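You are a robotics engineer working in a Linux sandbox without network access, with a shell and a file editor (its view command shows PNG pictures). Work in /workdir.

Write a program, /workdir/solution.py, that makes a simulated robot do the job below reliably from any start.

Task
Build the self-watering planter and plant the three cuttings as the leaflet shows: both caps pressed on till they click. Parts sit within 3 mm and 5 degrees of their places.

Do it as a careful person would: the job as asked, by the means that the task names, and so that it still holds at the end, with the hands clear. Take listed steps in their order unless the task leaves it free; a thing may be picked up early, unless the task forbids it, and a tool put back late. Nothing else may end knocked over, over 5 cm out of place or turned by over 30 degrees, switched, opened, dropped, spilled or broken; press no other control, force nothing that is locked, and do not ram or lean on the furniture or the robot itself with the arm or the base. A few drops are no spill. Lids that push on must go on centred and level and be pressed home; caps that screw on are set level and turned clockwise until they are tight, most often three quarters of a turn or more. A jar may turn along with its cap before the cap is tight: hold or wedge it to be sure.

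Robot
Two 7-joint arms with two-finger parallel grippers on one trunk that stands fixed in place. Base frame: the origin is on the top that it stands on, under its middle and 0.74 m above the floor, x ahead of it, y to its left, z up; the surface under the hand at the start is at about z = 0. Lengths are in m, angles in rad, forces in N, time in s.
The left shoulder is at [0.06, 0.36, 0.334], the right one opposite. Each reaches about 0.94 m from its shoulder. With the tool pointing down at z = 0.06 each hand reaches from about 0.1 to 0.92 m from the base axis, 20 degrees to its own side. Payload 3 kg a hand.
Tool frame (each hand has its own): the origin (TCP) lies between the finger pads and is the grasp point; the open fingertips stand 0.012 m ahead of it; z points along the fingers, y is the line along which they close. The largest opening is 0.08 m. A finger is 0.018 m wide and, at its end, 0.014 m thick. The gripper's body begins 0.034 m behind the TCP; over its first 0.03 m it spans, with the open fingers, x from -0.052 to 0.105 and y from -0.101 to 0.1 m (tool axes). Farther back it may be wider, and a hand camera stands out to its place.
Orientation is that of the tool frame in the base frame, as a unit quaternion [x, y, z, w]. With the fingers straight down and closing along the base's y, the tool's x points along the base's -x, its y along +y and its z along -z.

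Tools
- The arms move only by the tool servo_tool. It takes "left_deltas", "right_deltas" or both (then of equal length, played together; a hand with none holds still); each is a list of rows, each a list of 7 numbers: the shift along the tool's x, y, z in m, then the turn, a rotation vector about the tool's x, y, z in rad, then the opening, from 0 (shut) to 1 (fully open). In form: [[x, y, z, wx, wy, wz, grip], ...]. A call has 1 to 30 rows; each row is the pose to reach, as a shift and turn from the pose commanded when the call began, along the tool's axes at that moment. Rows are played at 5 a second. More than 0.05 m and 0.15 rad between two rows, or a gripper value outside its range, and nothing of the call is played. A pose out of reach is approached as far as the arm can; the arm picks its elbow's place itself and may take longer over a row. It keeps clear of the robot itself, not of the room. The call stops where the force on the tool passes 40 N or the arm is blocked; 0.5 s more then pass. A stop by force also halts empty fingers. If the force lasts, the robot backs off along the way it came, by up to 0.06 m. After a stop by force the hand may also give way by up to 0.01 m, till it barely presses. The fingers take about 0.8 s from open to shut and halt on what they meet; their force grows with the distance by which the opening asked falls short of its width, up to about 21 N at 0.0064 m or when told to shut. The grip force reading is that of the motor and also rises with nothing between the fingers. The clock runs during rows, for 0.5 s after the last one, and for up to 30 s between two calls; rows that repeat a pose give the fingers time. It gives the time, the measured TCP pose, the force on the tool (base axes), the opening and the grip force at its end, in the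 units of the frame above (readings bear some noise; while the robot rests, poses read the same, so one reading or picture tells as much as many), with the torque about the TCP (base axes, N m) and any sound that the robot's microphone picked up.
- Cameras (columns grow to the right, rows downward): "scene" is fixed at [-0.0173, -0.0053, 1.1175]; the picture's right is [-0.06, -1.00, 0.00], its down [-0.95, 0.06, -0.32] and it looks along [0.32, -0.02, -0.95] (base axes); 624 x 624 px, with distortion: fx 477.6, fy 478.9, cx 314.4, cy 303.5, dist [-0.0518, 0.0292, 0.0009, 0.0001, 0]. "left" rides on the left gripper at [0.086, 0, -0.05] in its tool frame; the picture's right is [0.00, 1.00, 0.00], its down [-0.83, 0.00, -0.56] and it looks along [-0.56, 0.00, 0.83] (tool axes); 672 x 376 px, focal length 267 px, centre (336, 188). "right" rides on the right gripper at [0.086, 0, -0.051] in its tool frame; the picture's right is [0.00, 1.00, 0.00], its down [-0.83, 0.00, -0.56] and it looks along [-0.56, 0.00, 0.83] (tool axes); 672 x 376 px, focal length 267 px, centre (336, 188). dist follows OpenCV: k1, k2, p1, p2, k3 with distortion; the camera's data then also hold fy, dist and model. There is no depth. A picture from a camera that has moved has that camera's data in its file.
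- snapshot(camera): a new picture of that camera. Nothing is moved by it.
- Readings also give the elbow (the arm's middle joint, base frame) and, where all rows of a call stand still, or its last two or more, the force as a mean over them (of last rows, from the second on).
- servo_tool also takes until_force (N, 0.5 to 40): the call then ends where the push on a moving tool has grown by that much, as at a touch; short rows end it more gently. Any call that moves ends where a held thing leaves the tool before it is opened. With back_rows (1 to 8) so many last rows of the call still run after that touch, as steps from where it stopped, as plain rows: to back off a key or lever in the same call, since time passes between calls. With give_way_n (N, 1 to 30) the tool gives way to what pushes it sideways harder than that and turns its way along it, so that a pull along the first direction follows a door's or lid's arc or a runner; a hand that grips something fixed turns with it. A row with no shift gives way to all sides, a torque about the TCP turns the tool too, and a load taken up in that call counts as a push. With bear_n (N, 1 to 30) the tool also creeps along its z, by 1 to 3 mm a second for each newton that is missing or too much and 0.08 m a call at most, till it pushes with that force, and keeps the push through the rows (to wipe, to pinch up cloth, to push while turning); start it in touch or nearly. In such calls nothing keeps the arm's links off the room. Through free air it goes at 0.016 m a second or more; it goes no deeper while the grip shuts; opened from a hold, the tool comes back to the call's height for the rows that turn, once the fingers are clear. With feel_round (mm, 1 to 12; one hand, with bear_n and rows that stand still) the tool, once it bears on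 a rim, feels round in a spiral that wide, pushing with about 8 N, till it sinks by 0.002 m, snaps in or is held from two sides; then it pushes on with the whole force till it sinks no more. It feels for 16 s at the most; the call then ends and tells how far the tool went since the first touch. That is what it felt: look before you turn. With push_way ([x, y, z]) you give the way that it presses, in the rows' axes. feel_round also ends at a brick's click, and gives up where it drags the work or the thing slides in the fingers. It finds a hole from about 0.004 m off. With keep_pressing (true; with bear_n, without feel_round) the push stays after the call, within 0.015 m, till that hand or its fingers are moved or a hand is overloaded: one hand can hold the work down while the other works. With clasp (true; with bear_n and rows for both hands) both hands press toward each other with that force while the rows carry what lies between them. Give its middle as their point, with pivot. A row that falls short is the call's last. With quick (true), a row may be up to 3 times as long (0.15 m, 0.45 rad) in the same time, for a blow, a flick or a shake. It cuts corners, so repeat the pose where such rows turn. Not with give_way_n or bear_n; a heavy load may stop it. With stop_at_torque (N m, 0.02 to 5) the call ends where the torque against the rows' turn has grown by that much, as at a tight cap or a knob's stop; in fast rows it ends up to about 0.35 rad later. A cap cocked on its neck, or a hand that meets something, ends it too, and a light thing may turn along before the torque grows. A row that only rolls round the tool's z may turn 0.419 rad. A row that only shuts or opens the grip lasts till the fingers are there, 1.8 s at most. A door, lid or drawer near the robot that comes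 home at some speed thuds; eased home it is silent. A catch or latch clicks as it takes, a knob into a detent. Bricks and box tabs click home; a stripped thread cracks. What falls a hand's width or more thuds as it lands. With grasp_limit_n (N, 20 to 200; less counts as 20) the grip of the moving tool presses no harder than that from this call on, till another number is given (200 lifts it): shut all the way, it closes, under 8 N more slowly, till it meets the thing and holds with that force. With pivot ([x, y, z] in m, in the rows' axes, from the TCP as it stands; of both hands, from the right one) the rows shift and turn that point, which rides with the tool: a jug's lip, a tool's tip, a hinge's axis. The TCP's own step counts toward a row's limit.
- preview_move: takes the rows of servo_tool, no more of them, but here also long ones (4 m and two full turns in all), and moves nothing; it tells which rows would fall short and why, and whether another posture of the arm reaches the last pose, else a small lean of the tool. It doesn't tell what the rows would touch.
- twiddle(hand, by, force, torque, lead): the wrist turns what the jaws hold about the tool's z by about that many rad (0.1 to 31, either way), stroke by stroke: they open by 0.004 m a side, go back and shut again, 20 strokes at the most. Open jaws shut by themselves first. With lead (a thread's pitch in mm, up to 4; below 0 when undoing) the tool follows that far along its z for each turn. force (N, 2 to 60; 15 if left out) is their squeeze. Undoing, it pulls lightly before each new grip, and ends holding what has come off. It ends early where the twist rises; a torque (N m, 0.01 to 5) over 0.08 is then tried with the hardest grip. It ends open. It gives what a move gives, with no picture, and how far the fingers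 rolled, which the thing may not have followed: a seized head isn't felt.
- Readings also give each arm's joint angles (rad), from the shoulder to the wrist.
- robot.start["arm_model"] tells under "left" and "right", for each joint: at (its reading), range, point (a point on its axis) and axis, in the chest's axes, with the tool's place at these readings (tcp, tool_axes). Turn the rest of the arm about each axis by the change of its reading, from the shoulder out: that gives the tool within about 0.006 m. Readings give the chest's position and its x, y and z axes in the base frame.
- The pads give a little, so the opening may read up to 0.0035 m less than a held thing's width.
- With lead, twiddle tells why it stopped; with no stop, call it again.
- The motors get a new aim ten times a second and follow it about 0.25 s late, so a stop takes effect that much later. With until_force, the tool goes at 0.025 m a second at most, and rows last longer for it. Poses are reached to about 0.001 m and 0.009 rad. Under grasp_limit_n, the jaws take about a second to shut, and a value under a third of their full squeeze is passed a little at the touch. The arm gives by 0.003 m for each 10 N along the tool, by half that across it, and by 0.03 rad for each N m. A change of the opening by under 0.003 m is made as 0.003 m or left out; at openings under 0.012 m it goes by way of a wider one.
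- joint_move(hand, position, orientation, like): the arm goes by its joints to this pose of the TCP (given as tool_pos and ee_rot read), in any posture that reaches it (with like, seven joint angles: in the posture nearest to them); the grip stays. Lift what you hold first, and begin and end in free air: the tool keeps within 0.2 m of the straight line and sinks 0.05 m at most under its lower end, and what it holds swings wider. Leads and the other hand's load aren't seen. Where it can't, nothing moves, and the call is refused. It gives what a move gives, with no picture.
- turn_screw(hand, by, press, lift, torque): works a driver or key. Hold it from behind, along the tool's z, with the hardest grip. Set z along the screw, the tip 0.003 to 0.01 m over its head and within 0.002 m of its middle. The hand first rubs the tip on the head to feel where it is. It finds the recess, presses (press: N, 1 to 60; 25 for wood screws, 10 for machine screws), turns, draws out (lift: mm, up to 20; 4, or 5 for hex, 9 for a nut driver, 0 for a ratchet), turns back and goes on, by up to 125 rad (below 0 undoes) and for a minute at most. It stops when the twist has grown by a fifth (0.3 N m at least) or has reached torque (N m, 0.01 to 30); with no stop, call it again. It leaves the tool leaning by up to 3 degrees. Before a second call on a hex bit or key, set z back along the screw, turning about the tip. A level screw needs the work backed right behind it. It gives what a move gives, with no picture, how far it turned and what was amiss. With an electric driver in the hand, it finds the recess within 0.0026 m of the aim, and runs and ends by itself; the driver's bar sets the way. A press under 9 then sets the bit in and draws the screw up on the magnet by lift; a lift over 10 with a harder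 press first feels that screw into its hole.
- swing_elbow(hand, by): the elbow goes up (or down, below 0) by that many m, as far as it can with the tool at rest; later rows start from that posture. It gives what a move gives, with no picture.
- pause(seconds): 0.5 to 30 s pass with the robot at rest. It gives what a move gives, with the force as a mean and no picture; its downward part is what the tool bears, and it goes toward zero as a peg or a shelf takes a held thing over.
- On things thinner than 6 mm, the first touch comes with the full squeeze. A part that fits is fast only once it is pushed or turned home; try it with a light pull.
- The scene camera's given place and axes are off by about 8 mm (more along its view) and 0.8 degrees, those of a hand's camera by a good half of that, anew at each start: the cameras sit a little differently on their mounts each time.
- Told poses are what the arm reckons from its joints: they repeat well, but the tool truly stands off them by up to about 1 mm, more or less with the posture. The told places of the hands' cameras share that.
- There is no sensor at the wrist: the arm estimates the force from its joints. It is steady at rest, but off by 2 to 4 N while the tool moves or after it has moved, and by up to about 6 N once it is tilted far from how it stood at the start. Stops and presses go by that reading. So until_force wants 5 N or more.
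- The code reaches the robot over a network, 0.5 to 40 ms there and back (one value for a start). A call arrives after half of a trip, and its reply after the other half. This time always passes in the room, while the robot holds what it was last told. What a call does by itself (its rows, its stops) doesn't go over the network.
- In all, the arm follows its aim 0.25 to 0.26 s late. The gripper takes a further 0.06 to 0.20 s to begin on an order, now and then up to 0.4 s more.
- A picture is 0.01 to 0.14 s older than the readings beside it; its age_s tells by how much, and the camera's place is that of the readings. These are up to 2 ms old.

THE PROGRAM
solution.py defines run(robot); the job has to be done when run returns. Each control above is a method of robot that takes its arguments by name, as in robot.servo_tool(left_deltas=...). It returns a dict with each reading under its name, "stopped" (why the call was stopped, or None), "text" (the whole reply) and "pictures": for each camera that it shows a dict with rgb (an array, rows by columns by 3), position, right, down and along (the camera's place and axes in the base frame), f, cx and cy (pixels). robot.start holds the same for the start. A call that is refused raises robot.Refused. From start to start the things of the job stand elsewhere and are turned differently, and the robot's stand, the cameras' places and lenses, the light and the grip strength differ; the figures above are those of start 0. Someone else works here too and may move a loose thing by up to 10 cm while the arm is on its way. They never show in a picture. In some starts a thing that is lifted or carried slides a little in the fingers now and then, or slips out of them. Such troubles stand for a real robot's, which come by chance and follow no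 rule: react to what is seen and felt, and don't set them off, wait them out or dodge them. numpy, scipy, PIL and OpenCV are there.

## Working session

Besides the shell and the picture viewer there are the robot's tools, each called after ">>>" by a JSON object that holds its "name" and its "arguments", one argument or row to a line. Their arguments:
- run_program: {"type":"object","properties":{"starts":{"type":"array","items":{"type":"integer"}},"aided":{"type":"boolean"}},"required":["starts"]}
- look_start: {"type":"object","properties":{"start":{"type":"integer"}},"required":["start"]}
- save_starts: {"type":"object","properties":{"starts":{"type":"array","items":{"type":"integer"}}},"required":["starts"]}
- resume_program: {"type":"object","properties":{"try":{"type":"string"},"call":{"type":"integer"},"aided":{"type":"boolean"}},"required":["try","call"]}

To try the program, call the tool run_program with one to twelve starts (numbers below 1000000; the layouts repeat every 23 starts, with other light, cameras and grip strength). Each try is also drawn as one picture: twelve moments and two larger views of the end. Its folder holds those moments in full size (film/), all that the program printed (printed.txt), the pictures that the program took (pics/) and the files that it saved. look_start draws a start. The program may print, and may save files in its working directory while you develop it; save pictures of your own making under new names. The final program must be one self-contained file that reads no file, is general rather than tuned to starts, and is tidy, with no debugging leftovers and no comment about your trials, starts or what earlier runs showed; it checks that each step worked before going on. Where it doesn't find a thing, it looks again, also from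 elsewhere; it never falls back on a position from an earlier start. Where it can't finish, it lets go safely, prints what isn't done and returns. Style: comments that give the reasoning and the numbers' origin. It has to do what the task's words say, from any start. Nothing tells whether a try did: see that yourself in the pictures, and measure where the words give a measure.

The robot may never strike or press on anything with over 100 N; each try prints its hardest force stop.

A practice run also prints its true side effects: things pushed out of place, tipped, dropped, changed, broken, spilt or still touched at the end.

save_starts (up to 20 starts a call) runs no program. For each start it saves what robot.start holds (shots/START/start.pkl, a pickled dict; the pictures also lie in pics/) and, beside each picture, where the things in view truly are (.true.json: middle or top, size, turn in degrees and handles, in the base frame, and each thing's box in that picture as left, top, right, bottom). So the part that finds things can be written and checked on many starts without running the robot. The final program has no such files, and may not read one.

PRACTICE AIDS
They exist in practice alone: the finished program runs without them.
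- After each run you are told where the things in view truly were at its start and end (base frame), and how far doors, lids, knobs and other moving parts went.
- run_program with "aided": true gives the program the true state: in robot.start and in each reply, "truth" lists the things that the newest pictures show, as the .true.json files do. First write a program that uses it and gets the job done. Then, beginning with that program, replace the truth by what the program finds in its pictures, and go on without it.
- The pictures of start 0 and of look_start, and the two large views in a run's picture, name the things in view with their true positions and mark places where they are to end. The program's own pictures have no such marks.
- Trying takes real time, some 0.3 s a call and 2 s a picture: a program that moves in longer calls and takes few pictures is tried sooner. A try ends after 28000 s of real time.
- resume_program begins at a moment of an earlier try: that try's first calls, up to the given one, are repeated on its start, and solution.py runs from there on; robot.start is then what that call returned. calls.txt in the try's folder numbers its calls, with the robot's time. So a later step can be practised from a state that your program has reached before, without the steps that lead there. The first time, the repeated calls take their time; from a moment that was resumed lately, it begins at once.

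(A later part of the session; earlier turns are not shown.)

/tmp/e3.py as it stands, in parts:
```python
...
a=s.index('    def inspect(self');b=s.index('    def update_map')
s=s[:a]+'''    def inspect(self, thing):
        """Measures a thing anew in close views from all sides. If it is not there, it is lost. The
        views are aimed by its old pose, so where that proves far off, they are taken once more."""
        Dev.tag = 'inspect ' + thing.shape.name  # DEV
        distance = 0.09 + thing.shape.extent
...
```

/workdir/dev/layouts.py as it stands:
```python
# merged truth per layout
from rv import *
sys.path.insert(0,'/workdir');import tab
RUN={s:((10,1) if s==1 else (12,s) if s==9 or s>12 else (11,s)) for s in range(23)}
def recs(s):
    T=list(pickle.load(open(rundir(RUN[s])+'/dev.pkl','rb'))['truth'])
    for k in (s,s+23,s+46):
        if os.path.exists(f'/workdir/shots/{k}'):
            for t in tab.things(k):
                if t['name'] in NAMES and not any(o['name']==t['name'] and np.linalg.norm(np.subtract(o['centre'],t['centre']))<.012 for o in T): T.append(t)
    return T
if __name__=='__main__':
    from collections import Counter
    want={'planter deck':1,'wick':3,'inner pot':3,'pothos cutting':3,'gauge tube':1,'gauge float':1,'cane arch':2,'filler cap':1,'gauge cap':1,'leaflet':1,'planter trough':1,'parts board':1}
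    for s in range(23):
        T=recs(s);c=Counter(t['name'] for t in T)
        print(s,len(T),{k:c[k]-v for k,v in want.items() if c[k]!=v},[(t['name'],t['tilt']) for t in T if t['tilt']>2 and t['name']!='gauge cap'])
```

```bash
cd /workdir && cat src/d_plan.py | sed '/# DEV$/d' | sed -n 260,620p
```

```text
        shares[:, 2:4] += doubts
        repeats = sum((np.linalg.norm(path[0][:, :3, 3] - pose[:3, 3], axis=1) < 0.08)
                      & (np.sum(path[0][:, :3, :3] * pose[:3, :3], (1, 2)) > 1 + 2 * np.cos(0.6))
                      for user, pose in self.tried if user is arm)
        return (strain(shares) + 2 * UNFIT * ~reached + 0.4 * np.abs(swings) + 20 * doubts.sum(1) + 2 * repeats
                + 2 * (np.abs(joints[:, 0]) - 1.8).clip(0)                  # an arm turned backward
                + (0.9 - joints[:, 3]).clip(0)                              # an arm stretched out
                + 0.02 * np.abs(joints[:, 6] - arm.joints[6])), joints      # a long turn of the wrist

    def best_way(self, arm, goals, lift, opening, thing, aside, costs=0.0):
        """The cheapest Way to one of these tool poses at the thing, or None."""
        ways, room = [], self.room([thing])
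        for swing in (0, -0.5, 0.5, -1, 1):
            more, joints = self.path_costs(arm, Way(goals, lift).steps(), swing, opening, room, aside)
            more += costs
            best = more.argmin()
            ways += [Way(goals[best], lift, joints[best], more[best])] * bool(more[best] < UNFIT)
        return cheapest(ways)

    def poke(self, thing):
        """The arm, its Way and the other arm's posture for pressing on the middle of the thing's
        top with shut fingers. Best they stand upright; where they lean, their lower edge presses."""
        top = placed(thing.pose, thing.shape.height * UP)
        yaws, pitches = np.mgrid[0:360:15, -45:46:15].reshape(2, -1) * DEG
        goals = np.array([tool_pose(top, yaw, pitch) @ pose_of([0.009 * np.sign(pitch), 0, -FINGERTIP])
                          for yaw, pitch in zip(yaws, pitches)])
        asides = [self.rest(self.other(arm), [top]) for arm in self.arms]
        ways = [self.best_way(arm, goals, 0.01, 0.0, thing, aside, 3 * np.abs(pitches))
                for arm, aside in zip(self.arms, asides)]
        if not any(ways):
            raise Trouble(f"no hand gets onto the {thing.shape.name}")
        best = ways.index(cheapest(ways))
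        return self.arms[best], ways[best], asides[best]

    def way_down(self, arm, place):
        """The Way by which the arm brings its load to the place as it holds it now, or None."""
        poses = place.turned(arm.load.shape, np.arange(72) / 72)
        costs = self.load_costs(arm.load.shape, poses, self.room(), True) if place.spot else 0.0
        return self.best_way(arm, poses @ inverse(arm.hold), place.lift, arm.grip.openings[1], arm.load,
                             self.other(arm).joints, costs)

    def allows(self, pose, opening):
        """Whether a hand with this pose is clear of things and table, if only just."""
        return min(hand_to_points(pose[None], opening, self.room().data)[0],
                   hand_to_table(pose[None], opening)[0] / 2) > -0.006

    def transfer(self, thing, place=None, start=None, without=(), added=(), enough=1.5):
        """The cheapest Transfer of the thing from start (where it is, if left out) to the place,
        or None. With no place it is only picked up. The search ends at a cost that is enough."""
        shape, ends = thing.shape, [start or Place(thing.pose, thing.lift), *([place] if place else [])]
        around = self.room([thing, *without], added)
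        best = None
        for grip in shape.grips:
            search = GripSearch(self, thing, grip, ends, around)
            for arm in sorted(self.arms, key=lambda arm: search.reach(arm)):
                if best and best.cost < enough + grip.cost:
                    return best
                best = cheapest([best, search.best(arm, enough)])
        return best

    def free_spots(self, thing, away_from=()):
        """Roomy spots on the table, within easy reach, to set the thing down on; the best first."""
        xs, ys = (np.arange(low + 0.08, high - 0.08, 0.02) for low, high in self.table.T)
        spots = np.array([[x, y, 0] for x in xs for y in ys])
        room = np.minimum(cKDTree(self.room([thing]).data[1:, :2]).query(spots[:, :2])[0], inside(self.table, spots))
        reach = np.array([np.linalg.norm(spots - arm.base, axis=1) for arm in self.arms])
        usable = (room > thing.shape.width / 2 + 0.015) & (reach.min(0) > 0.2) & (spots[:, 0] > 0.15)
        for point in away_from:
            usable &= np.linalg.norm(spots[:, :2] - point[:2], axis=1) > 0.16
        merit = ((room - thing.shape.radius).clip(max=0.1) - 0.1 * (reach.max(0) - 0.65).clip(0)
                 - 0.5 * (0.34 - reach.min(0)).clip(0))
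        found = []
        while usable.any() and len(found) < 4:
            found.append(spots[usable][merit[usable].argmax()])
            usable &= np.linalg.norm(spots - found[-1], axis=1) > 0.12
        return found

    def stopover(self, thing, place, upright, stops=0):
        """The Transfer that sets the thing down on a free spot, upright or on its side, so that it
        goes on to the place easily; or the first of several that do. Its cost is that of the
        whole way. None if there is none."""
        for spot in self.free_spots(thing)[:3]:
            onward = self.transfer(thing, place, Place(thing.set_down(spot, upright), turns=0, spot=True))
            if onward:
                stop = Place(onward.pick.goal @ onward.hold, HOVER, thing.shape.turns if upright else 1)
                first = self.first_move(thing, stop, stops)
                if first:
                    first.cost += onward.cost + 1
                    return first
        return None

    def first_move(self, thing, place, stops=2):
        """The first Transfer of the cheapest way to the place with no more than so many stops."""
        best = self.transfer(thing, place)
        if not stops or (best and best.cost < EASY):
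            return best
        alone = self.transfer(thing)
        if not alone or (best and best.cost < alone.cost + 2):
            return best
        if not thing.standing:
            best = cheapest([best, self.stopover(thing, place, False)])
        if stops > 1 and thing.shape.stands and (thing.standing or not best or best.cost > 2 * EASY):
            best = cheapest([best, self.stopover(thing, place, True, int(not thing.standing))])
        return best

    def clearing_move(self, thing):
        """If a loose neighbour makes the thing hard to get at: the Transfer that takes that one
        out of the way. Otherwise None."""
        alone = self.transfer(thing, enough=1)
        limit = alone.cost - 1 if alone else UNFIT
        if limit < 1:
            return None
        near = sorted((other for other in self.things if other is not thing and other.shape.stands
                       and not other.fitted and np.linalg.norm(other.middle - thing.middle) < 0.22),
                      key=lambda other: np.linalg.norm((other.middle - thing.middle)[:2]))
        for gone in [[other] for other in near] + [near] * (len(near) > 1):
            freed = self.transfer(thing, without=gone, enough=1)
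            for other in gone if freed and freed.cost < limit else ():
                for spot in self.free_spots(other, [thing.middle]):
                    stop = Place(other.set_down(spot, other.standing), HOVER, 0, spot=True)
                    move = self.transfer(other, stop)
                    if move and move.cost < limit + 1:
                        return move
        return None

    def early_move(self, thing, place, planter, gone):
        """If the thing will be hard to get at once the parts gone stand in the planter: the Transfer
        that takes it to a free spot now. Otherwise None."""
        later = self.transfer(thing, without=gone, added=planter, enough=EASY - 1)
        if later and later.cost < EASY:
            return None
        now = self.transfer(thing, enough=1)
        if not now or now.cost > (later.cost - 0.5 if later else DOUBTFUL):
            return None
        return self.stopover(thing, place, thing.standing)

    def pushing_move(self, thing):
        """Close to an arm's foot there may be no room for a hand, yet enough for the gauge tube. The
        Transfer that takes the tube to a Push after which the thing can be gripped; or None. Round
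        things slide off each other, so a push is no longer than 60 mm."""
        tube, moves = self.all(TUBE)[0], []
        if tube.fitted or tube is thing or not tube.standing:
            return None
        room = self.room([thing, tube])
        for shift in ring(0.06, [0, 0, 0], 12):
            push = Push(thing, shift)
            lane = np.array([moved(thing.pose, share * shift) for share in (0.25, 0.5, 0.75, 1)])
            free = max(*self.load_costs(thing.shape, lane, room, True),
                       *self.load_costs(TUBE, push.pose[None], room, True)) < UNFIT
            onward = free and self.transfer(thing, start=Place(lane[-1]))
            move = onward and self.transfer(tube, push)
            if move:
                move.cost += onward.cost
                moves.append(move)
        return cheapest(moves)

    def next_move(self, things, place):
        """The next Transfer toward getting one of the things into the place, or None."""
        best = None
        for thing in sorted(things, key=lambda thing: np.linalg.norm(thing.middle - place.pose[:3, 3])):
            best = cheapest([best, self.transfer(thing, place)])
            if best and best.cost < EASY / 2:
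                break
        if best and best.cost < EASY:
            return best
        for thing in [best.thing] if best else things:
            move = self.clearing_move(thing) or cheapest([best, self.first_move(thing, place)])
            if not move or move.cost > DOUBTFUL:
                move = cheapest([move, self.pushing_move(thing)])
            if move:
                return move
        return None


class RouteSearch:
    """Looks for a way through free air for an arm, from where it is to the goal posture."""

    def __init__(self, planner, arm, goal):
        self.planner, self.arm, self.goal, self.random = planner, arm, goal, planner.random
        self.room, self.aside = planner.room(), planner.other(arm).joints
        self.carried = np.array([[0, side * (arm.width / 2 + 0.007), 0.008] for side in (-1, 1)])    # the fingertips
        if arm.load:
            self.carried = np.vstack([self.carried, placed(arm.hold, arm.load.shape.sparse_skin)])
        self.end_spares, self.ends = self.spares(np.array([arm.joints, goal]))

    def spares(self, joints):
        """What each kind of gap has to spare in each posture, and where the TCP is. The robot knows
        itself far better than the room: there a quarter of the spare will do."""
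        poses = self.arm.forward(joints)[0]
        points = self.carried @ poses[:, :3, :3].swapaxes(1, 2) + poses[:, None, :3, 3]
        return np.c_[self.planner.spare(self.arm, joints, self.arm.width, self.room, self.aside) * [1, 1, 4, 4],
                     self.planner.load_gaps(points, self.room) - 0.004], poses[:, :3, 3]

    def is_free(self, a, b):
        """Whether the straight line of the joints between two postures is free. Near the way's ends
        it may have as little to spare as they have; further on, it needs 20 mm."""
        found, points = self.spares(np.linspace(a, b, int(np.abs(b - a).max() / 0.04) + 2))
        wanted = self.end_spares - 0.002 + (cdist(points, self.ends) - 0.04).clip(0)[..., None] * 0.15
        return (found >= wanted.min(1).clip(max=0.02)).all()

    def branch(self, joints, daring):
        """A posture in free sight of this one, or None. Its tool is drawn toward the height and the
        reach where the arm is at ease, and changed at random."""
        pose = self.arm.forward(joints)[0][0]
        outward = (pose[:3, 3] - self.arm.base) * [1, 1, 0]
        easing = unit(outward) * np.clip(np.linalg.norm(outward), 0.36, 0.6) - outward
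        stray = self.random.normal(size=7) * daring
        rise = self.random.uniform(0.02, 0.2) * np.sign(0.5 - pose[2, 3])
        shift = rise * UP + self.random.uniform() * easing + 0.06 * stray[:3]
        found, reached = self.arm.solve(moved(pose @ turn(*0.2 * stray[3:6]), shift),
                                        joints + np.eye(7)[2] * 0.2 * stray[6], rounds=15)
        usable = reached[0] and (self.arm.slack(found) > LEAST_SLACK / 2).all()
        return found[0] if usable and self.is_free(joints, found[0]) else None

    def first_path(self):
        """A tree of free lines grows from each end till the two see each other."""
        trees = [[[self.arm.joints]], [[self.goal]]]
        for attempt in range(600):
            grown, facing = trees[attempt % 2], trees[1 - attempt % 2]
            path = grown[self.random.integers(len(grown))]
            if attempt:
                path = [*path, self.branch(path[-1], min(attempt / 30, 1))]
                if path[-1] is None:
                    continue
                grown.append(path)
            for rest in [facing[0], *facing[1:][-3:]]:
                if self.is_free(path[-1], rest[-1]):
                    return (path + rest[::-1])[::1 - 2 * (attempt % 2)]
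        return None

    def burden(self, path):
        """The tool's way along the path, counted the more the higher it is."""
        points = self.arm.forward(np.vstack([np.linspace(a, b, 8) for a, b in zip(path, path[1:])]))[0][:, :3, 3]
        return np.linalg.norm(np.diff(points, axis=0), axis=1) @ (0.1 + points[1:, 2])

    def best(self):
        """The postures to go through, or None. A load is carried by as short and low a way as may
        be, for what falls from high up bounces far: the path's corners are cut at random."""
        path = self.first_path()
        for _ in range(60 if path and self.arm.load else 0):
            if len(path) < 3:
                break
            k = self.random.integers(1, len(path) - 1)
            before, corner, after = path[k - 1:k + 2]
            shortcut = before + self.random.uniform() * (after - before) + 0.1 * self.random.normal(size=7)
            for cut in ([before, after], [before, corner + self.random.uniform() * (shortcut - corner), after]):
                if (self.burden(cut) < self.burden([before, corner, after]) - 0.001
                        and (len(cut) < 3 or (self.arm.slack(cut[1]) > LEAST_SLACK / 2).all())
                        and all(map(self.is_free, cut, cut[1:]))):
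                    path[k - 1:k + 2] = cut
                    break
        return path and path[1:]


class GripSearch:
    """Looks for the best way to take a thing by one of its grips from one place to another.

    Among the things the window for a hand may be only a few degrees wide. So candidates are drawn
    at random, and the best are improved by small changes. A candidate is a row of numbers from 0
    to 1: four for the hold (see Grip.holds), and for each of the two places how the thing is
    turned there and how far the elbow swings out.
    """

    CHANGES = np.array([0.03, 0.015, 0.2, 0.2, 0.03, 0.1, 0.03, 0.1])   # how much each number changes
    BOUNDED = [2, 3, 5, 7]      # the others are angles, which wrap round

    def __init__(self, planner, thing, grip, ends, around):
        self.planner, self.thing, self.grip, self.ends, self.around = planner, thing, grip, ends, around
        self.middles = [placed(end.pose, thing.shape.middle) for end in ends]
        # The hand alone rules out most candidates, whichever arm it is on. Those that the table
        # only just forbids are mended. Some chance in the choice keeps the candidates varied.
        random = planner.random
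        draws = random.uniform(size=(20000, 8))
        draws[:, 5::2] = 0.5 + (draws[:, 5::2] - 0.5) * (random.uniform(size=(len(draws), 1)) < 0.4)
        draws = draws[np.argsort(self.hand_costs(draws) + random.exponential(3, len(draws)))[:1000]]
        costs = self.table_costs(draws)
        for _ in range(3):
            draws, costs = self.improved(draws, costs, self.table_costs, 4, 0.7)
        costs = self.hand_costs(draws, thorough=True)
        self.draws = draws[np.argsort(costs + random.exponential(1, len(draws)))[:240]]

    def improved(self, draws, costs, cost_of, tries, size):
        """Each candidate, or the best of so many random changes of it if that is better."""
        random, shape = self.planner.random, (len(draws), tries, len(self.CHANGES))
        changes = size * self.CHANGES * random.normal(size=shape) * (random.uniform(size=shape) < 0.6)
        changed = draws[:, None] + changes
        changed[..., self.BOUNDED] = changed[..., self.BOUNDED].clip(0, 1)
        found = cost_of(changed.reshape(-1, shape[2])).reshape(-1, tries)
        best = changed[np.arange(len(draws)), found.argmin(1)]
        return np.where((found.min(1) < costs)[:, None], best, draws), np.minimum(costs, found.min(1))

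    def bred(self, cost_of, enough):
        """The best candidate after some generations, and its cost."""
        draws, costs = self.draws, cost_of(self.draws)
        for generation in range(12):
            keep = np.argsort(costs)[:max(12 - generation, 4)]
            draws, costs = draws[keep], costs[keep]
            hopeless = costs[0] > UNFIT and costs[0] % UNFIT > 100 / (1 + generation)
            if (generation > 1 and costs[0] < enough) or (generation > 3 and hopeless):
                break
            draws, costs = self.improved(draws, costs, cost_of, 12, 0.85 ** generation)
        return draws[[costs.argmin()]], costs.min()

    def table_costs(self, draws):
        spares = [hand_to_table(poses, opening) for poses, opening in zip(self.goals(draws)[1], self.grip.openings)]
        return strain(np.min(spares, 0) / LIKED_SPARE[0])

    def hand_costs(self, draws, thorough=False):
        holds, goals, costs = self.goals(draws)
        for poses, opening in zip(goals, self.grip.openings):
            spares = [hand_to_table(poses, opening)]
            if thorough:
                spares += [hand_to_points(poses, opening, self.around.data), self.own_spare(holds),
                           hand_to_balls(poses, opening, self.planner.guarded) - SELF_GAP]
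            costs += strain(np.min(spares, 0) / LIKED_SPARE[0], unfit=0)
        return costs

    def reach(self, arm):
        """How far the places are from where this arm works best."""
        return sum(abs(np.linalg.norm(middle - arm.base) - 0.47) for middle in self.middles)

    def own_spare(self, holds):
        """What the hand has to spare against the thing itself, whose pose it knows best."""
        return 2 * hand_to_points(inverse(holds), self.grip.openings[0], self.thing.shape.skin)

    def goals(self, draws):
        """The holds, the tool's poses at the places, and what the holds cost."""
        holds, costs = self.grip.holds(*draws[:, :4].T)
        goals = [end.turned(self.thing.shape, draws[:, 4 + 2 * k]) @ inverse(holds)
                 for k, end in enumerate(self.ends)]
        # Upright fingers grip most surely, and a camera that hangs low judges distances badly.
        return holds, goals, costs + sum(0.35 * np.arccos(np.clip(-poses[:, 2, 2], -1, 1)) ** 2
                                         - 0.8 * poses[:, 2, 0].clip(max=0) for poses in goals)

    def judge(self, arm, aside, draws):
        holds, goals, costs = self.goals(draws)
        costs += strain(self.own_spare(holds) / LIKED_SPARE[0])
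        ways = [Way(poses, end.lift) for poses, end in zip(goals, self.ends)]
        for k, (way, opening) in enumerate(zip(ways, self.grip.openings)):
            swings = 2.4 * (draws[:, 5 + 2 * k] - 0.5)
            beyond = [moved(way.goal, self.ends[k].shift)] if isinstance(self.ends[k], Push) else []
            more, way.gate_joints = self.planner.path_costs(
                arm, beyond + way.steps(), swings, opening, self.around, aside)
            # The empty hand passes the thing itself on its way in or out.
            passing = [inverse(way.goal @ holds) @ moved(way.goal, rise * UP) for rise in (0.012, 0.024, 0.04)]
            spare = hand_to_points(np.vstack(passing), opening, self.thing.shape.skin).reshape(3, -1).min(0)
            costs = costs + more + strain(spare / 0.002)
            costs += self.planner.load_costs(self.thing.shape, way.gate @ holds, self.around)
            if self.ends[k].spot:
                costs += self.planner.load_costs(self.thing.shape, way.goal @ holds, self.around, True)
        return holds, ways, costs

    def best(self, arm, enough):
        """The cheapest Transfer by this arm, or None."""
        if max(np.linalg.norm(middle - arm.base) for middle in self.middles) > 0.95:
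            return None
        aside = self.planner.rest(self.planner.other(arm), self.middles)
        draws, cost = self.bred(lambda rows: self.judge(arm, aside, rows)[2], enough)
        if cost >= UNFIT:
            return None
        holds, ways, _ = self.judge(arm, aside, draws)
```

```bash
cd /workdir && ./py -c "
import sys; sys.path.insert(0,'dev')
import layouts
for s in (17,):
  for r in layouts.recs(s):
    if r['name']=='wick': print(r['centre'], r['tilt'])
"; sed -n '300,400p' runs/040_start247/calls.txt | tr '\n' ';' | cut -c1-2600; echo; for n in 305 308 317 320 330 340 342 345 355 358; do ./py -c "
import json;d=json.load(open('runs/040_start247/pics/${n}_right.json'));print($n,d.get('position'),d.get('along'))"; done
```

```text
[0.495, -0.199, 0.018] 0
[0.528, -0.172, 0.018] 0
[0.053, -0.482, 0.018] 0
300 482.8 s snapshot;301 484.2 s servo_tool;302 484.2 s snapshot;303 485.4 s servo_tool;304 488.4 s servo_tool;305 488.4 s snapshot;306 490.8 s servo_tool;307 492.1 s servo_tool;308 493.2 s servo_tool;309 494.8 s servo_tool;310 496.4 s joint_move;311 497.6 s servo_tool;312 499.5 s joint_move;313 500.6 s servo_tool;314 500.7 s snapshot;315 502.4 s joint_move;316 503.6 s servo_tool;317 503.6 s snapshot;318 505.7 s joint_move;319 507.1 s joint_move;320 508.3 s servo_tool;321 508.3 s snapshot;322 510.3 s joint_move;323 511.8 s joint_move;324 512.9 s servo_tool;325 512.9 s snapshot;326 517.0 s joint_move;327 519.0 s joint_move;328 521.3 s joint_move;329 522.4 s servo_tool;330 522.4 s snapshot;331 524.0 s joint_move;332 525.1 s servo_tool;333 525.2 s snapshot;334 526.9 s joint_move;335 528.0 s servo_tool;336 528.0 s snapshot;337 529.5 s joint_move;338 530.7 s servo_tool;339 530.7 s snapshot;340 532.6 s joint_move;341 534.5 s joint_move;342 536.4 s joint_move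;343 538.4 s joint_move;344 540.2 s joint_move;345 542.2 s joint_move;346 546.8 s servo_tool;347 548.6 s joint_move;348 576.8 s joint_move;349 579.0 s joint_move;350 581.2 s joint_move;351 583.4 s joint_move;352 585.7 s joint_move;353 586.8 s servo_tool;354 586.8 s snapshot;355 588.5 s joint_move;356 589.7 s servo_tool;357 589.7 s snapshot;358 591.2 s joint_move;359 592.4 s servo_tool;360 592.4 s snapshot;361 594.2 s joint_move;362 595.3 s servo_tool;363 595.3 s snapshot;364 624.7 s joint_move;365 625.9 s servo_tool;366 625.9 s snapshot;367 628.3 s joint_move;368 629.4 s servo_tool;369 629.4 s snapshot;370 630.9 s joint_move;371 632.0 s servo_tool;372 632.0 s snapshot;373 633.6 s joint_move;374 634.8 s servo_tool;375 634.8 s snapshot;376 636.3 s joint_move;377 637.4 s servo_tool;378 637.4 s snapshot;379 664.9 s joint_move;380 666.4 s joint_move;381 667.9 s joint_move;382 669.0 s servo_tool;383 669.0 s snapshot;384 671.6 s joint_move;385 673.9 s joint_move;386 675.5 s joint_move;387 676.6 s servo_tool;388 676.6 s snapshot;389 678.2 s joint_move;390 679.3 s servo_tool;391 679.4 s snapshot;392 680.9 s joint_move;393 682.1 s servo_tool;394 682.1 s snapshot;395 683.9 s joint_move;396 685.1 s servo_tool;397 685.1 s snapshot;398 711.9 s joint_move;399 713.1 s servo_tool;400 713.1 s snapshot;

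305 [0.1066, -0.4894, 0.1713] [-0.1327, 0.395, -0.909]
308 [0.1066, -0.4889, 0.2164] [-0.1332, 0.3949, -0.909]
317 [0.4534, 0.0108, 0.1872] [0.0864, -0.4095, -0.9082]
320 [0.4531, 0.011, 0.1834] [0.0886, -0.4035, -0.9106]
330 [0.4523, 0.0111, 0.1863] [0.0953, -0.4041, -0.9097]
340 [0.0629, -0.5291, 0.209] [-0.0857, 0.3804, -0.9208]
342 [0.0542, -0.4868, 0.1821] [-0.0861, 0.3805, -0.9208]
345 [0.0542, -0.487, 0.1376] [-0.0859, 0.3807, -0.9207]
355 [-0.0435, -0.5436, 0.3344] [0.0719, -0.1502, -0.986]
358 [0.0582, -0.6186, 0.3283] [-0.0026, 0.0154, -0.9999]
```

```bash
cd /workdir && cat > /tmp/m.py <<'EOF'
import sys,glob,json,cv2,numpy as np,os
run=sys.argv[1]; lo,hi=int(sys.argv[2]),int(sys.argv[3]); cols=int(sys.argv[4]); sc=float(sys.argv[5])
fs=[f for f in sorted(glob.glob(f'/workdir/runs/{run}/pics/*.png'),key=lambda f:int(os.path.basename(f).split('_')[0])) if lo<=int(os.path.basename(f).split('_')[0])<=hi and 'scene' not in f]
ims=[]
for f in fs:
    im=cv2.resize(cv2.imread(f),None,fx=sc,fy=sc,interpolation=cv2.INTER_AREA)
    d=json.load(open(f[:-4]+'.json'))
    cv2.putText(im,os.path.basename(f)[:-4]+' '+str([round(1000*v) for v in d['position']]),(3,12),0,0.4,(0,255,255),1)
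    ims.append(im)
while len(ims)%cols: ims.append(ims[0]*0)
cv2.imwrite('/tmp/a.png',np.vstack([np.hstack(ims[i:i+cols]) for i in range(0,len(ims),cols)]))
print(len(fs))
EOF
./py /tmp/m.py 040_start247 278 381 4 0.55
```

```text
21
```

View /tmp/a.png

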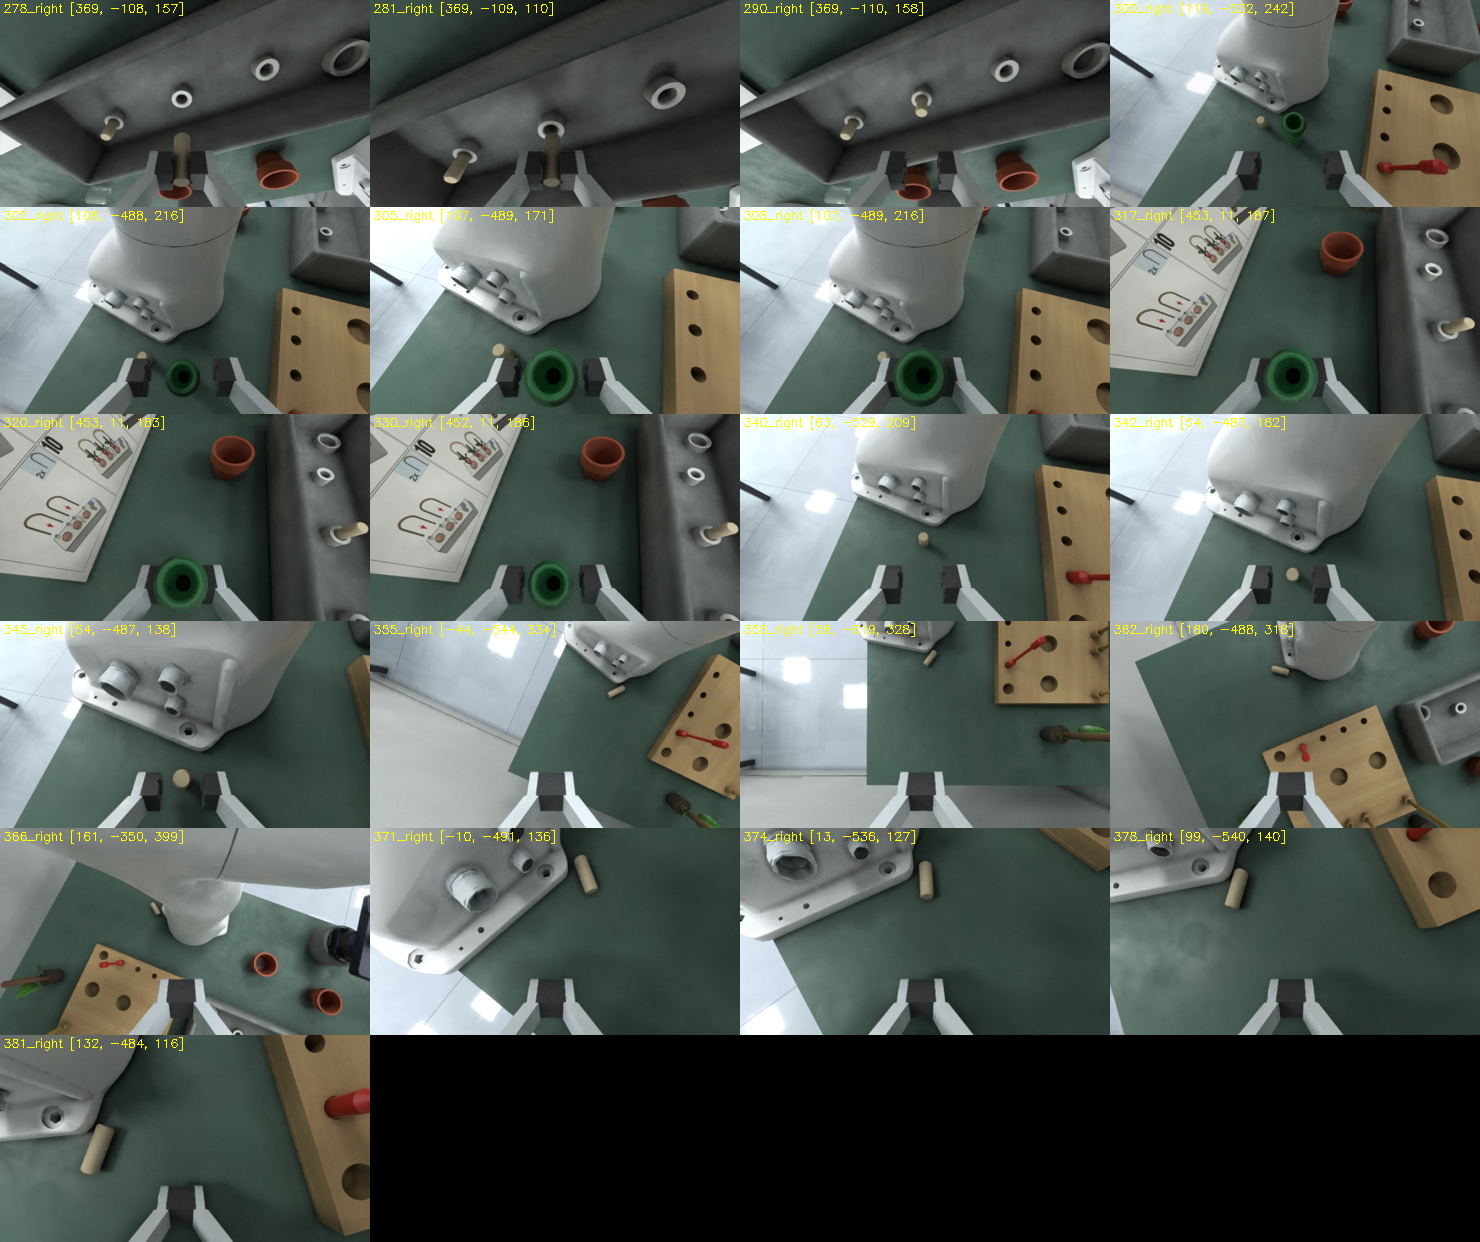

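```bash
cd /workdir; cat dev/fromrun.py; cat src/b_shapes.py | sed '/# DEV$/d' | sed -n 60,330p
```

```text
# planner for the map as it was at a view of a run
from rv import *
from offline import FR,desc,pit
from why2 import explain
import offline
def planner_at(run,n):
    V,A,T=run_views(run);v=min(V,key=lambda v:abs(v.n-n))
    r=FR();r.start=pickle.load(open(f'/workdir/shots/{run[1]%23}/start.pkl','rb'))
    arms=[Arm(r,'left'),Arm(r,'right')];P=Planner(arms);P.things=v.things
    tb=[l for l in open(rundir(run)+'/log.txt') if '] table' in l][0]
    P.table=np.array(tb.split('table')[1].strip(' []\n').split(),float).reshape(2,2)*MM;P.fence=P.table+[[-.35,-.15],[.025,.15]]
    for a in arms:a.joints=P.rest(a)
    return P
    is brighter (1 inside, -1 outside, 0 unknown)."""
    count = int(np.clip(3 * radius, 20, 48))
    return ring(radius, middle, count) * MM, ring(1, [0, 0, 0], count), np.full(count, brighter)


def line_mark(start, end, outward, count):
    return np.linspace(start, end, count) * MM, np.tile(outward, (count, 1)), np.ones(count)


class Grip:
    """A place to hold a thing by: a rod of this width through a point (mm). The pads' middles may
    lie up to leeway (mm, back and forth) along the rod from there. They close across the rod from
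    any side or, where it is flat, along closing. On their way they may have to pass a wider spot.
    Second-best grips have a cost."""

    def __init__(self, point, width, leeway, along=UP, closing=None, passing=0, cost=0.0):
        self.point, self.width, self.leeway = np.array(point) * MM, width * MM, np.array(leeway) * MM
        self.openings = max(width, passing) * MM + np.array([0.014, 0.009])     # to take, to let go
        self.flat, self.cost = closing is not None, cost
        across = closing if self.flat else (0, 1, 0)
        self.frame = pose_of(self.point, np.array([np.cross(across, along), across, along]).T)

    def holds(self, side, lean, along, across):
        """The thing's poses in the tool frame, and their costs, for numbers from 0 to 1: from
        which side the pads close, how the fingers lean about that line, and how far off the best
        spot the pads lie. They are 18 mm square, with their middles 2 mm ahead of the TCP."""
        side = 2 * np.pi * (np.floor(2 * side) / 2 if self.flat else side)
        lean, along, across = 2 * np.pi * lean, 2 * along - 1, 2 * across - 1
        brink = 0.007 * (np.abs(np.cos(lean)) + np.abs(np.sin(lean)))       # 2 mm inside their edge
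        shifts = np.c_[brink * across, 0 * across, np.abs(along) * self.leeway[(along > 0).astype(int)]]
        pads = turns_about(2, side) @ moved(turns_about(1, lean), shifts)
        off = 0.6 * along ** 2 + across ** 2
        return inverse(self.frame @ pads @ pose_of([0, 0, -0.002])), self.cost + 0.7 * off + 0.6 * off ** 2


def end_grip(length):
    """A short round thing that lies can be taken by its two ends."""
    return Grip((0, 0, length / 2), length, (-4, 4), along=(1, 0, 0), closing=UP, cost=1)


class Shape:
    """A kind of thing. Its frame has z up and its origin under its middle as it stands.

    grips lists the best first. turns counts the ways that it may be turned about z in its place;
    0 for any way. A thing that is not outlined is measured by its marks alone. solid picks the
    points (mm) of its surface by which it is looked for.
    """

    def __init__(self, name, colour, pieces, marks=(), grips=(), turns=0, outlined=True, solid=None):
        self.name, self.colour, self.pieces = name, colour, pieces
        self.marks = [np.concatenate(column) for column in zip(*marks)]
        self.grips, self.turns = grips, turns
        self.body = [piece for piece in pieces if piece.colour != "leaf"]
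        self.outlined = pieces if outlined else []
        self.corners = np.vstack([piece.corners for piece in self.body])
        self.skin = np.vstack([piece.skin for piece in pieces])
        self.height = self.corners[:, 2].max()
        self.radius = np.linalg.norm(self.corners[:, :2], axis=1).max()
        self.width = np.ptp(self.corners[:, :2], axis=0).min()
        self.middle = np.array([0, 0, self.height / 2])
        # A part stands safely on the table if it is at least a sixth as wide as it is tall.
        self.stands = bool(grips and self.width > self.height / 6)
        self.extent = np.linalg.norm(self.skin - self.middle, axis=1).max()
        self.large = self.extent > 0.15
        # Probes lie a little inside it, where pictures from any side show its colour. The halo
        # lies a little outside, where they should not.
        skin = np.vstack([piece.skin for piece in self.body])
        outward = np.vstack([piece.faces[piece.heights(piece.skin).argmax(1), :3] for piece in self.body])
        some = np.random.default_rng(0).permutation(np.flatnonzero(solid(skin / MM) if solid else skin[:, 2] > -1))
        count = int(np.clip(2000 * self.extent, 60, 200))
        self.probes = (skin - 0.0015 * outward)[some[:count]]
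        if self.large:      # from above, all pictures show its colour over it and under it too
            some = some[np.abs(outward[some, 2]) < 0.9]
        halo, hull = (skin + 0.006 * outward)[some[:8 * count]], ConvexHull(self.corners).equations
        self.halo = halo[(halo @ hull[:, :3].T + hull[:, 3]).max(1) > 0.004][:count]

    @cached_property
    def sparse_skin(self):
        """Points of its skin, each as far as may be from those before: the first few will do for it."""
        chosen, apart = [], np.linalg.norm(self.skin - self.middle, axis=1)
        for _ in range(250):
            chosen.append(self.skin[apart.argmax()])
            apart = np.minimum(apart, np.linalg.norm(self.skin - chosen[-1], axis=1))
        return np.array(chosen)


PICK_LIFT = 0.045       # straight up out of the board's deepest hole (25 mm), with room to spare


class Thing:
    def __init__(self, shape, pose):
        self.shape, self.pose = shape, pose
        self.held = False
        self.fitted = False     # sits in its place in the planter
        self.lift = PICK_LIFT   # how far straight up it has to be lifted from where it is
        self.lost = False       # it is not where its pose says
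        self.sure = True        # its pose is, or was till it was lost, good enough to plan a grip
        self.set_here = False   # the robot itself has set it where it is
        self.clicked = False    # a cap that was heard to snap on
        self.presses = 0        # how often a cap was pressed in vain since it was set on
        self.early_moves = 3    # how often it may still be moved before its turn

    @property
    def pose(self):
        return self._pose

    @pose.setter
    def pose(self, pose):
        """Each measurement builds on the last, so rounding errors would grow if left in."""
        self._pose = trued(pose)

    @property
    def middle(self):
        return placed(self.pose, self.shape.middle)

    @property
    def bottom(self):
        return placed(self.pose, self.shape.corners)[:, 2].min()

    @property
    def standing(self):
        return bool(tilt_of(self.pose) < 0.3)

    def set_down(self, spot, upright):
        """Its pose when set down on the spot, by the least turn: upright, or else on its side."""
        tilt = tilt_of(self.pose)
        wanted = 0 if upright else tilt if abs(tilt - np.pi / 2) < 0.3 else np.pi / 2
        hinge = unit(np.cross(UP, self.pose[:3, 2]) + [1e-6, 0, 0])
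        pose = turn(*hinge * (wanted - tilt)) @ moved(self.pose, -self.middle)
        return moved(pose, spot - placed(pose, self.shape.corners)[:, 2].min() * UP)


# Places in the frame of the trough or the deck (mm): x runs toward the end with the gauge.
POT_PLACES = [(-115, -8), (-25, -8), (65, -8)]
GAUGE_PLACE = (140, -28)
FILLER_PLACE = (140, 28)
ARCH_PLACES = [(-105, 46), (35, 46)]
ARCH_SOCKETS = [(x + leg, y) for x, y in ARCH_PLACES for leg in (-45, 45)]

TROUGH = Shape("trough", "grey", [
    block((-175, 175), (-57, 57), (0, 5)),
    block((-180, 180), (-62.5, -57), (0, 60)), block((-180, 180), (57, 62.5), (0, 60)),
    block((-180, -174.5), (-57, 57), (0, 60)), block((174.5, 180), (-57, 57), (0, 60)),
    *[lathed((0, 11), (20, 11), at=place) for place in POT_PLACES]], marks=[
    *[circle_mark((*place, 20), 11.2, 1) for place in POT_PLACES],
    *[circle_mark((*place, 20), 6.4, -1) for place in POT_PLACES],
    circle_mark((*GAUGE_PLACE, 18), 17.2, 1), circle_mark((*GAUGE_PLACE, 18), 11.6, -1)], outlined=False)

DECK_TOP = 12       # over the lower edge of the lip that drops into the trough
DECK = Shape("deck", "white", [
    block((-180, 180), (-62.5, 62.5), (8, DECK_TOP)), block((-173, 173), (-56, 56), (0, 8)),
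    block((16, 24), (-33, 17), (DECK_TOP, 36)),
    lathed((DECK_TOP, 10.5), (25, 10.5), at=FILLER_PLACE),
    *[lathed((DECK_TOP, 8), (32, 8), at=place) for place in ARCH_SOCKETS]], marks=[
    *[line_mark((-176, side * 62.5, DECK_TOP), (176, side * 62.5, DECK_TOP), (0, side, 0), 60)
      for side in (-1, 1)],
    *[line_mark((side * 180, -59, DECK_TOP), (side * 180, 59, DECK_TOP), (side, 0, 0), 24)
      for side in (-1, 1)],
    *[circle_mark((*place, DECK_TOP), 24, -1) for place in POT_PLACES],
    circle_mark((*GAUGE_PLACE, DECK_TOP), 11.5, -1), circle_mark((*FILLER_PLACE, 25), 6.5, -1),
    *[circle_mark((*place, 32), 4.3, -1) for place in ARCH_SOCKETS]],
    grips=[Grip((20, -3, 27), 8, (-2, 6), closing=(1, 0, 0))], turns=1, outlined=False,
    solid=lambda points: cdist(points[:, :2], [*POT_PLACES, GAUGE_PLACE]).min(1) > 27)

WICK = Shape("wick", "cream", [lathed((0, 5), (1, 6), (35, 6), (36, 5))],
             marks=[circle_mark((0, 0, 36), 5.2, 0)],
             grips=[Grip((0, 0, 29), 12, (-11, 10)), end_grip(36)])
FILLER_CAP = Shape("filler cap", "blue", [lathed((0, 16), (18, 16), (19.4, 15.4), (20, 14))],
                   grips=[Grip((0, 0, 14), 32, (-4, 7)), end_grip(20)])
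POT = Shape("pot", "clay", [lathed((0, 20), (26, 23.5)), lathed((26, 28), (40, 28))],
            marks=[circle_mark((0, 0, 40), 24.5, -1)],
            grips=[Grip((0, 0, 38), 56, (-5, 5))])
# The tube is held just under its collar, where the pads lie on it over their whole height.
TUBE = Shape("gauge tube", "green", [lathed((0, 10), (1, 11), (95, 11)), lathed((82, 14), (86, 14))],
             marks=[circle_mark((0, 0, 95), 8, -1)],
             grips=[Grip((0, 0, 70), 22, (-20, 1), passing=28), Grip((0, 0, 86), 28, (-2, 3), cost=0.7),
                    Grip((0, 0, 35), 22, (-28, 12), cost=1.5)])
FLOAT = Shape("gauge float", "red", [
    lathed((0, 5), (2, 7), (30, 7), (35, 2.6)), lathed((35, 2.6), (83, 2.6)),
    lathed((83, 2.6), (87, 6), (102, 6), (105, 4))],
    grips=[Grip((0, 0, 103), 12, (-8, 3)), Grip((0, 0, 20), 14, (-6, 6), cost=1)])
GAUGE_CAP = Shape("gauge cap", "clear", [lathed((0, 15), (34, 15), (36, 14.5), (37.5, 13), (38, 11))],
                  grips=[Grip((0, 0, 23), 30, (-8, 10)), end_grip(38)])
ARCH_LINE = [(-45, 0, 0), *[(-45 * np.cos(a), 0, 126 + 45 * np.sin(a))
                            for a in np.linspace(0, np.pi, 11)], (45, 0, 0)]
ARCH = Shape("cane arch", "cane", [rod(a, b, 4) for a, b in zip(ARCH_LINE, ARCH_LINE[1:])], grips=[
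    Grip((0, 0, 170), 8, (-2, 2), along=(1, 0, 0), closing=(0, 1, 0)),
    *[Grip((x, 0, 110), 8, (-30, 10), cost=1) for x in (-45, 45)]], turns=2)
# Points round the edge of each leaf, from its stalk, and two on its midrib.
LOWER_LEAF = [
    (7.3, 2.9, 46.7), (7.9, -5.5, 47.4), (11.1, -11.1, 52.7), (16.4, -11.2, 57.9),
    (20.7, -9.8, 62.4), (25.4, -6.4, 65.4), (31.3, -1.7, 68.7), (37.9, 4.1, 72.1),
    (31.4, 9, 68.7), (24.2, 14.5, 64.9), (20.6, 16.3, 61.9), (15, 18, 56.9),
    (10.7, 17.3, 52.6), (8.3, 12.3, 48), (17.4, 3.4, 55.1), (26.7, 3.6, 62.6)]
UPPER_LEAF = [
    (-6.2, -5.2, 60.9), (-9.2, 5.5, 63), (-11.9, 9.1, 67.9), (-15.5, 8.7, 73.7),
    (-20.7, 5.5, 78.3), (-24.5, 0.9, 82), (-29.4, -5.2, 85.3), (-34.7, -12.1, 88.1),
    (-28.6, -15.1, 84.3), (-21.7, -18.4, 79.8), (-17.5, -19.4, 77.1), (-11.8, -20.8, 70.9),
    (-6.7, -18, 65.3), (-5.3, -14.2, 61.8), (-16, -6.9, 70.4), (-25, -8.9, 78.3)]
CUTTING = Shape("cutting", "brown", [
    lathed((0, 15), (2, 16), (34, 19)), lathed((34, 5.8), (119, 5.8), (120, 5)),
    Piece(LOWER_LEAF, "leaf"), Piece(UPPER_LEAF, "leaf")],
    grips=[Grip((0, 0, 110), 12, (-8, 9)), Grip((0, 0, 24), 37, (-8, 6), cost=2)], turns=1)

# The board has recesses for wicks, float, tube and cuttings, and four sockets that go as deep.
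BOARD_TOP, RECESS_FLOOR = 20, 5
RECESSES = [(-90, -95, 6.5), (-45, -95, 6.5), (0, -95, 6.5), (45, -95, 7.5), (95, -95, 11.5),
            (-85, -10, 17.7), (0, -10, 17.7), (85, -10, 17.7)]
BOARD = Shape("parts board", "wood", [
    block((-125, 125), (-115, 115), (0, BOARD_TOP)),
    *[lathed((BOARD_TOP, 7.5), (30, 7.5), at=(x, 85)) for x in (-107.5, -17.5, 17.5, 107.5)]],
    marks=[circle_mark((x, y, BOARD_TOP), radius, -1) for x, y, radius in RECESSES])
LEAFLET = Shape("leaflet", "print", [Piece([[x, y, z] for x in (-210, 210) for y, z in (
    (-96, 0), (96, 0), (54, 265), (60, 262))])], solid=lambda points: (points[:, 1] < 40) & (points[:, 2] < 5))
```

```bash
cd /workdir && nproc && free -g | head -2 && grep -l "slipped" runs/*/printed.txt | while read f; do echo "$(dirname $f | cut -d/ -f2) $(grep -c slipped $f) $(tail -1 $f | cut -c1-60)"; done; ls runs | cut -d_ -f1 | sort | uniq -c | awk '{printf "%s:%s ",$2,$1}'; echo; cat dev/offline.py | head -70
```

```text
2
               total        used        free      shared  buff/cache   available
Mem:               3           0           3           0           0           3
017_start14 1 The planter is built and planted.
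019_start18 1 The planter is built and planted.
019_start7 1 The planter is built and planted.
021_start6 1 The planter is built and planted.
022_start10 2 Not done: gauge cap, cane arch, cane arch, cutting, cutting,
022_start19 1 The planter is built and planted.
022_start8 1 The planter is built and planted.
024_start33 1 
024_start38 2 Not done: cutting.
031_start139 3 
034_start208 1 The planter is built and planted.
034_start212 2 The planter is built and planted.
034_start214 1 The planter is built and planted.
035_start217 1 The planter is built and planted.
037_start239 3 The planter is built and planted.
038_start231 1 The planter is built and planted.
039_start240 2 The planter is built and planted.
040_start247 1 Not done: wick, deck, filler cap, pot, pot, pot, gauge tube,
040_start251 1 The planter is built and planted.
002:1 004:1 005:1 006:1 007:1 008:1 009:1 010:1 011:12 012:11 013:1 014:1 015:1 016:12 017:6 018:1 019:7 020:1 021:8 022:8 023:1 024:8 025:1 026:8 027:1 028:8 029:8 030:4 031:3 032:6 033:6 034:8 035:8 037:8 038:8 039:8 040:8 
from layouts import *
class FR: pass
def world(s):
    T=[thing_of(t) for t in recs(s)]
    has=lambda sh:[t for t in T if t.shape is sh]
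    A=has(ARCH)
    if not has(BOARD):
        p=A[0].pose.copy();p[:3,3]=(A[0].pose[:3,3]+A[1].pose[:3,3])/2*[1,1,0];T.append(Thing(BOARD,p@pose_of([0,-.085,0])))
    yt=round((has(BOARD)[0].pose[1,3]+.345)/.1)*.1
    if not has(TROUGH): T.append(Thing(TROUGH,pose_of([.245 if s==9 else .295,yt,0])@turn(z=-90*DEG)))
    if not has(LEAFLET): T.append(Thing(LEAFLET,pose_of([.665,yt-.03,0])@turn(z=-90*DEG)))
    r=FR();r.start=pickle.load(open(f'/workdir/shots/{s}/start.pkl','rb'))
    arms=[Arm(r,'left'),Arm(r,'right')];P=Planner(arms);P.things=T
    P.table=np.array([[-.1,yt-.645],[.727 if s==9 else .777,yt+.665]]);P.fence=P.table+[[-.35,-.15],[.025,.15]]
    for a in arms:a.joints=P.rest(a)
    return P
def pit(w): return round(np.degrees(np.arccos(-w.goal[2,2]))*np.sign(w.goal[2,0]+1e-9))
def desc(m): return m and f"{m.arm.side[0]}{pit(m.pick)}/{pit(m.put)}g{m.thing.shape.grips.index(m.grip)}={m.cost:.1f}"
if __name__=='__main__':
  for a in sys.argv[1:]:
    s,x,y=map(int,a.split(','));P=world(s);t=min(P.things,key=lambda t:np.linalg.norm(t.middle[:2]-np.array([x,y])*MM));out=[]
    for k in range(3): t0=time.time();m=P.transfer(t);out+=[desc(m),f'{time.time()-t0:.1f}s']
    print(a,t.shape.name,*out,flush=True)
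```

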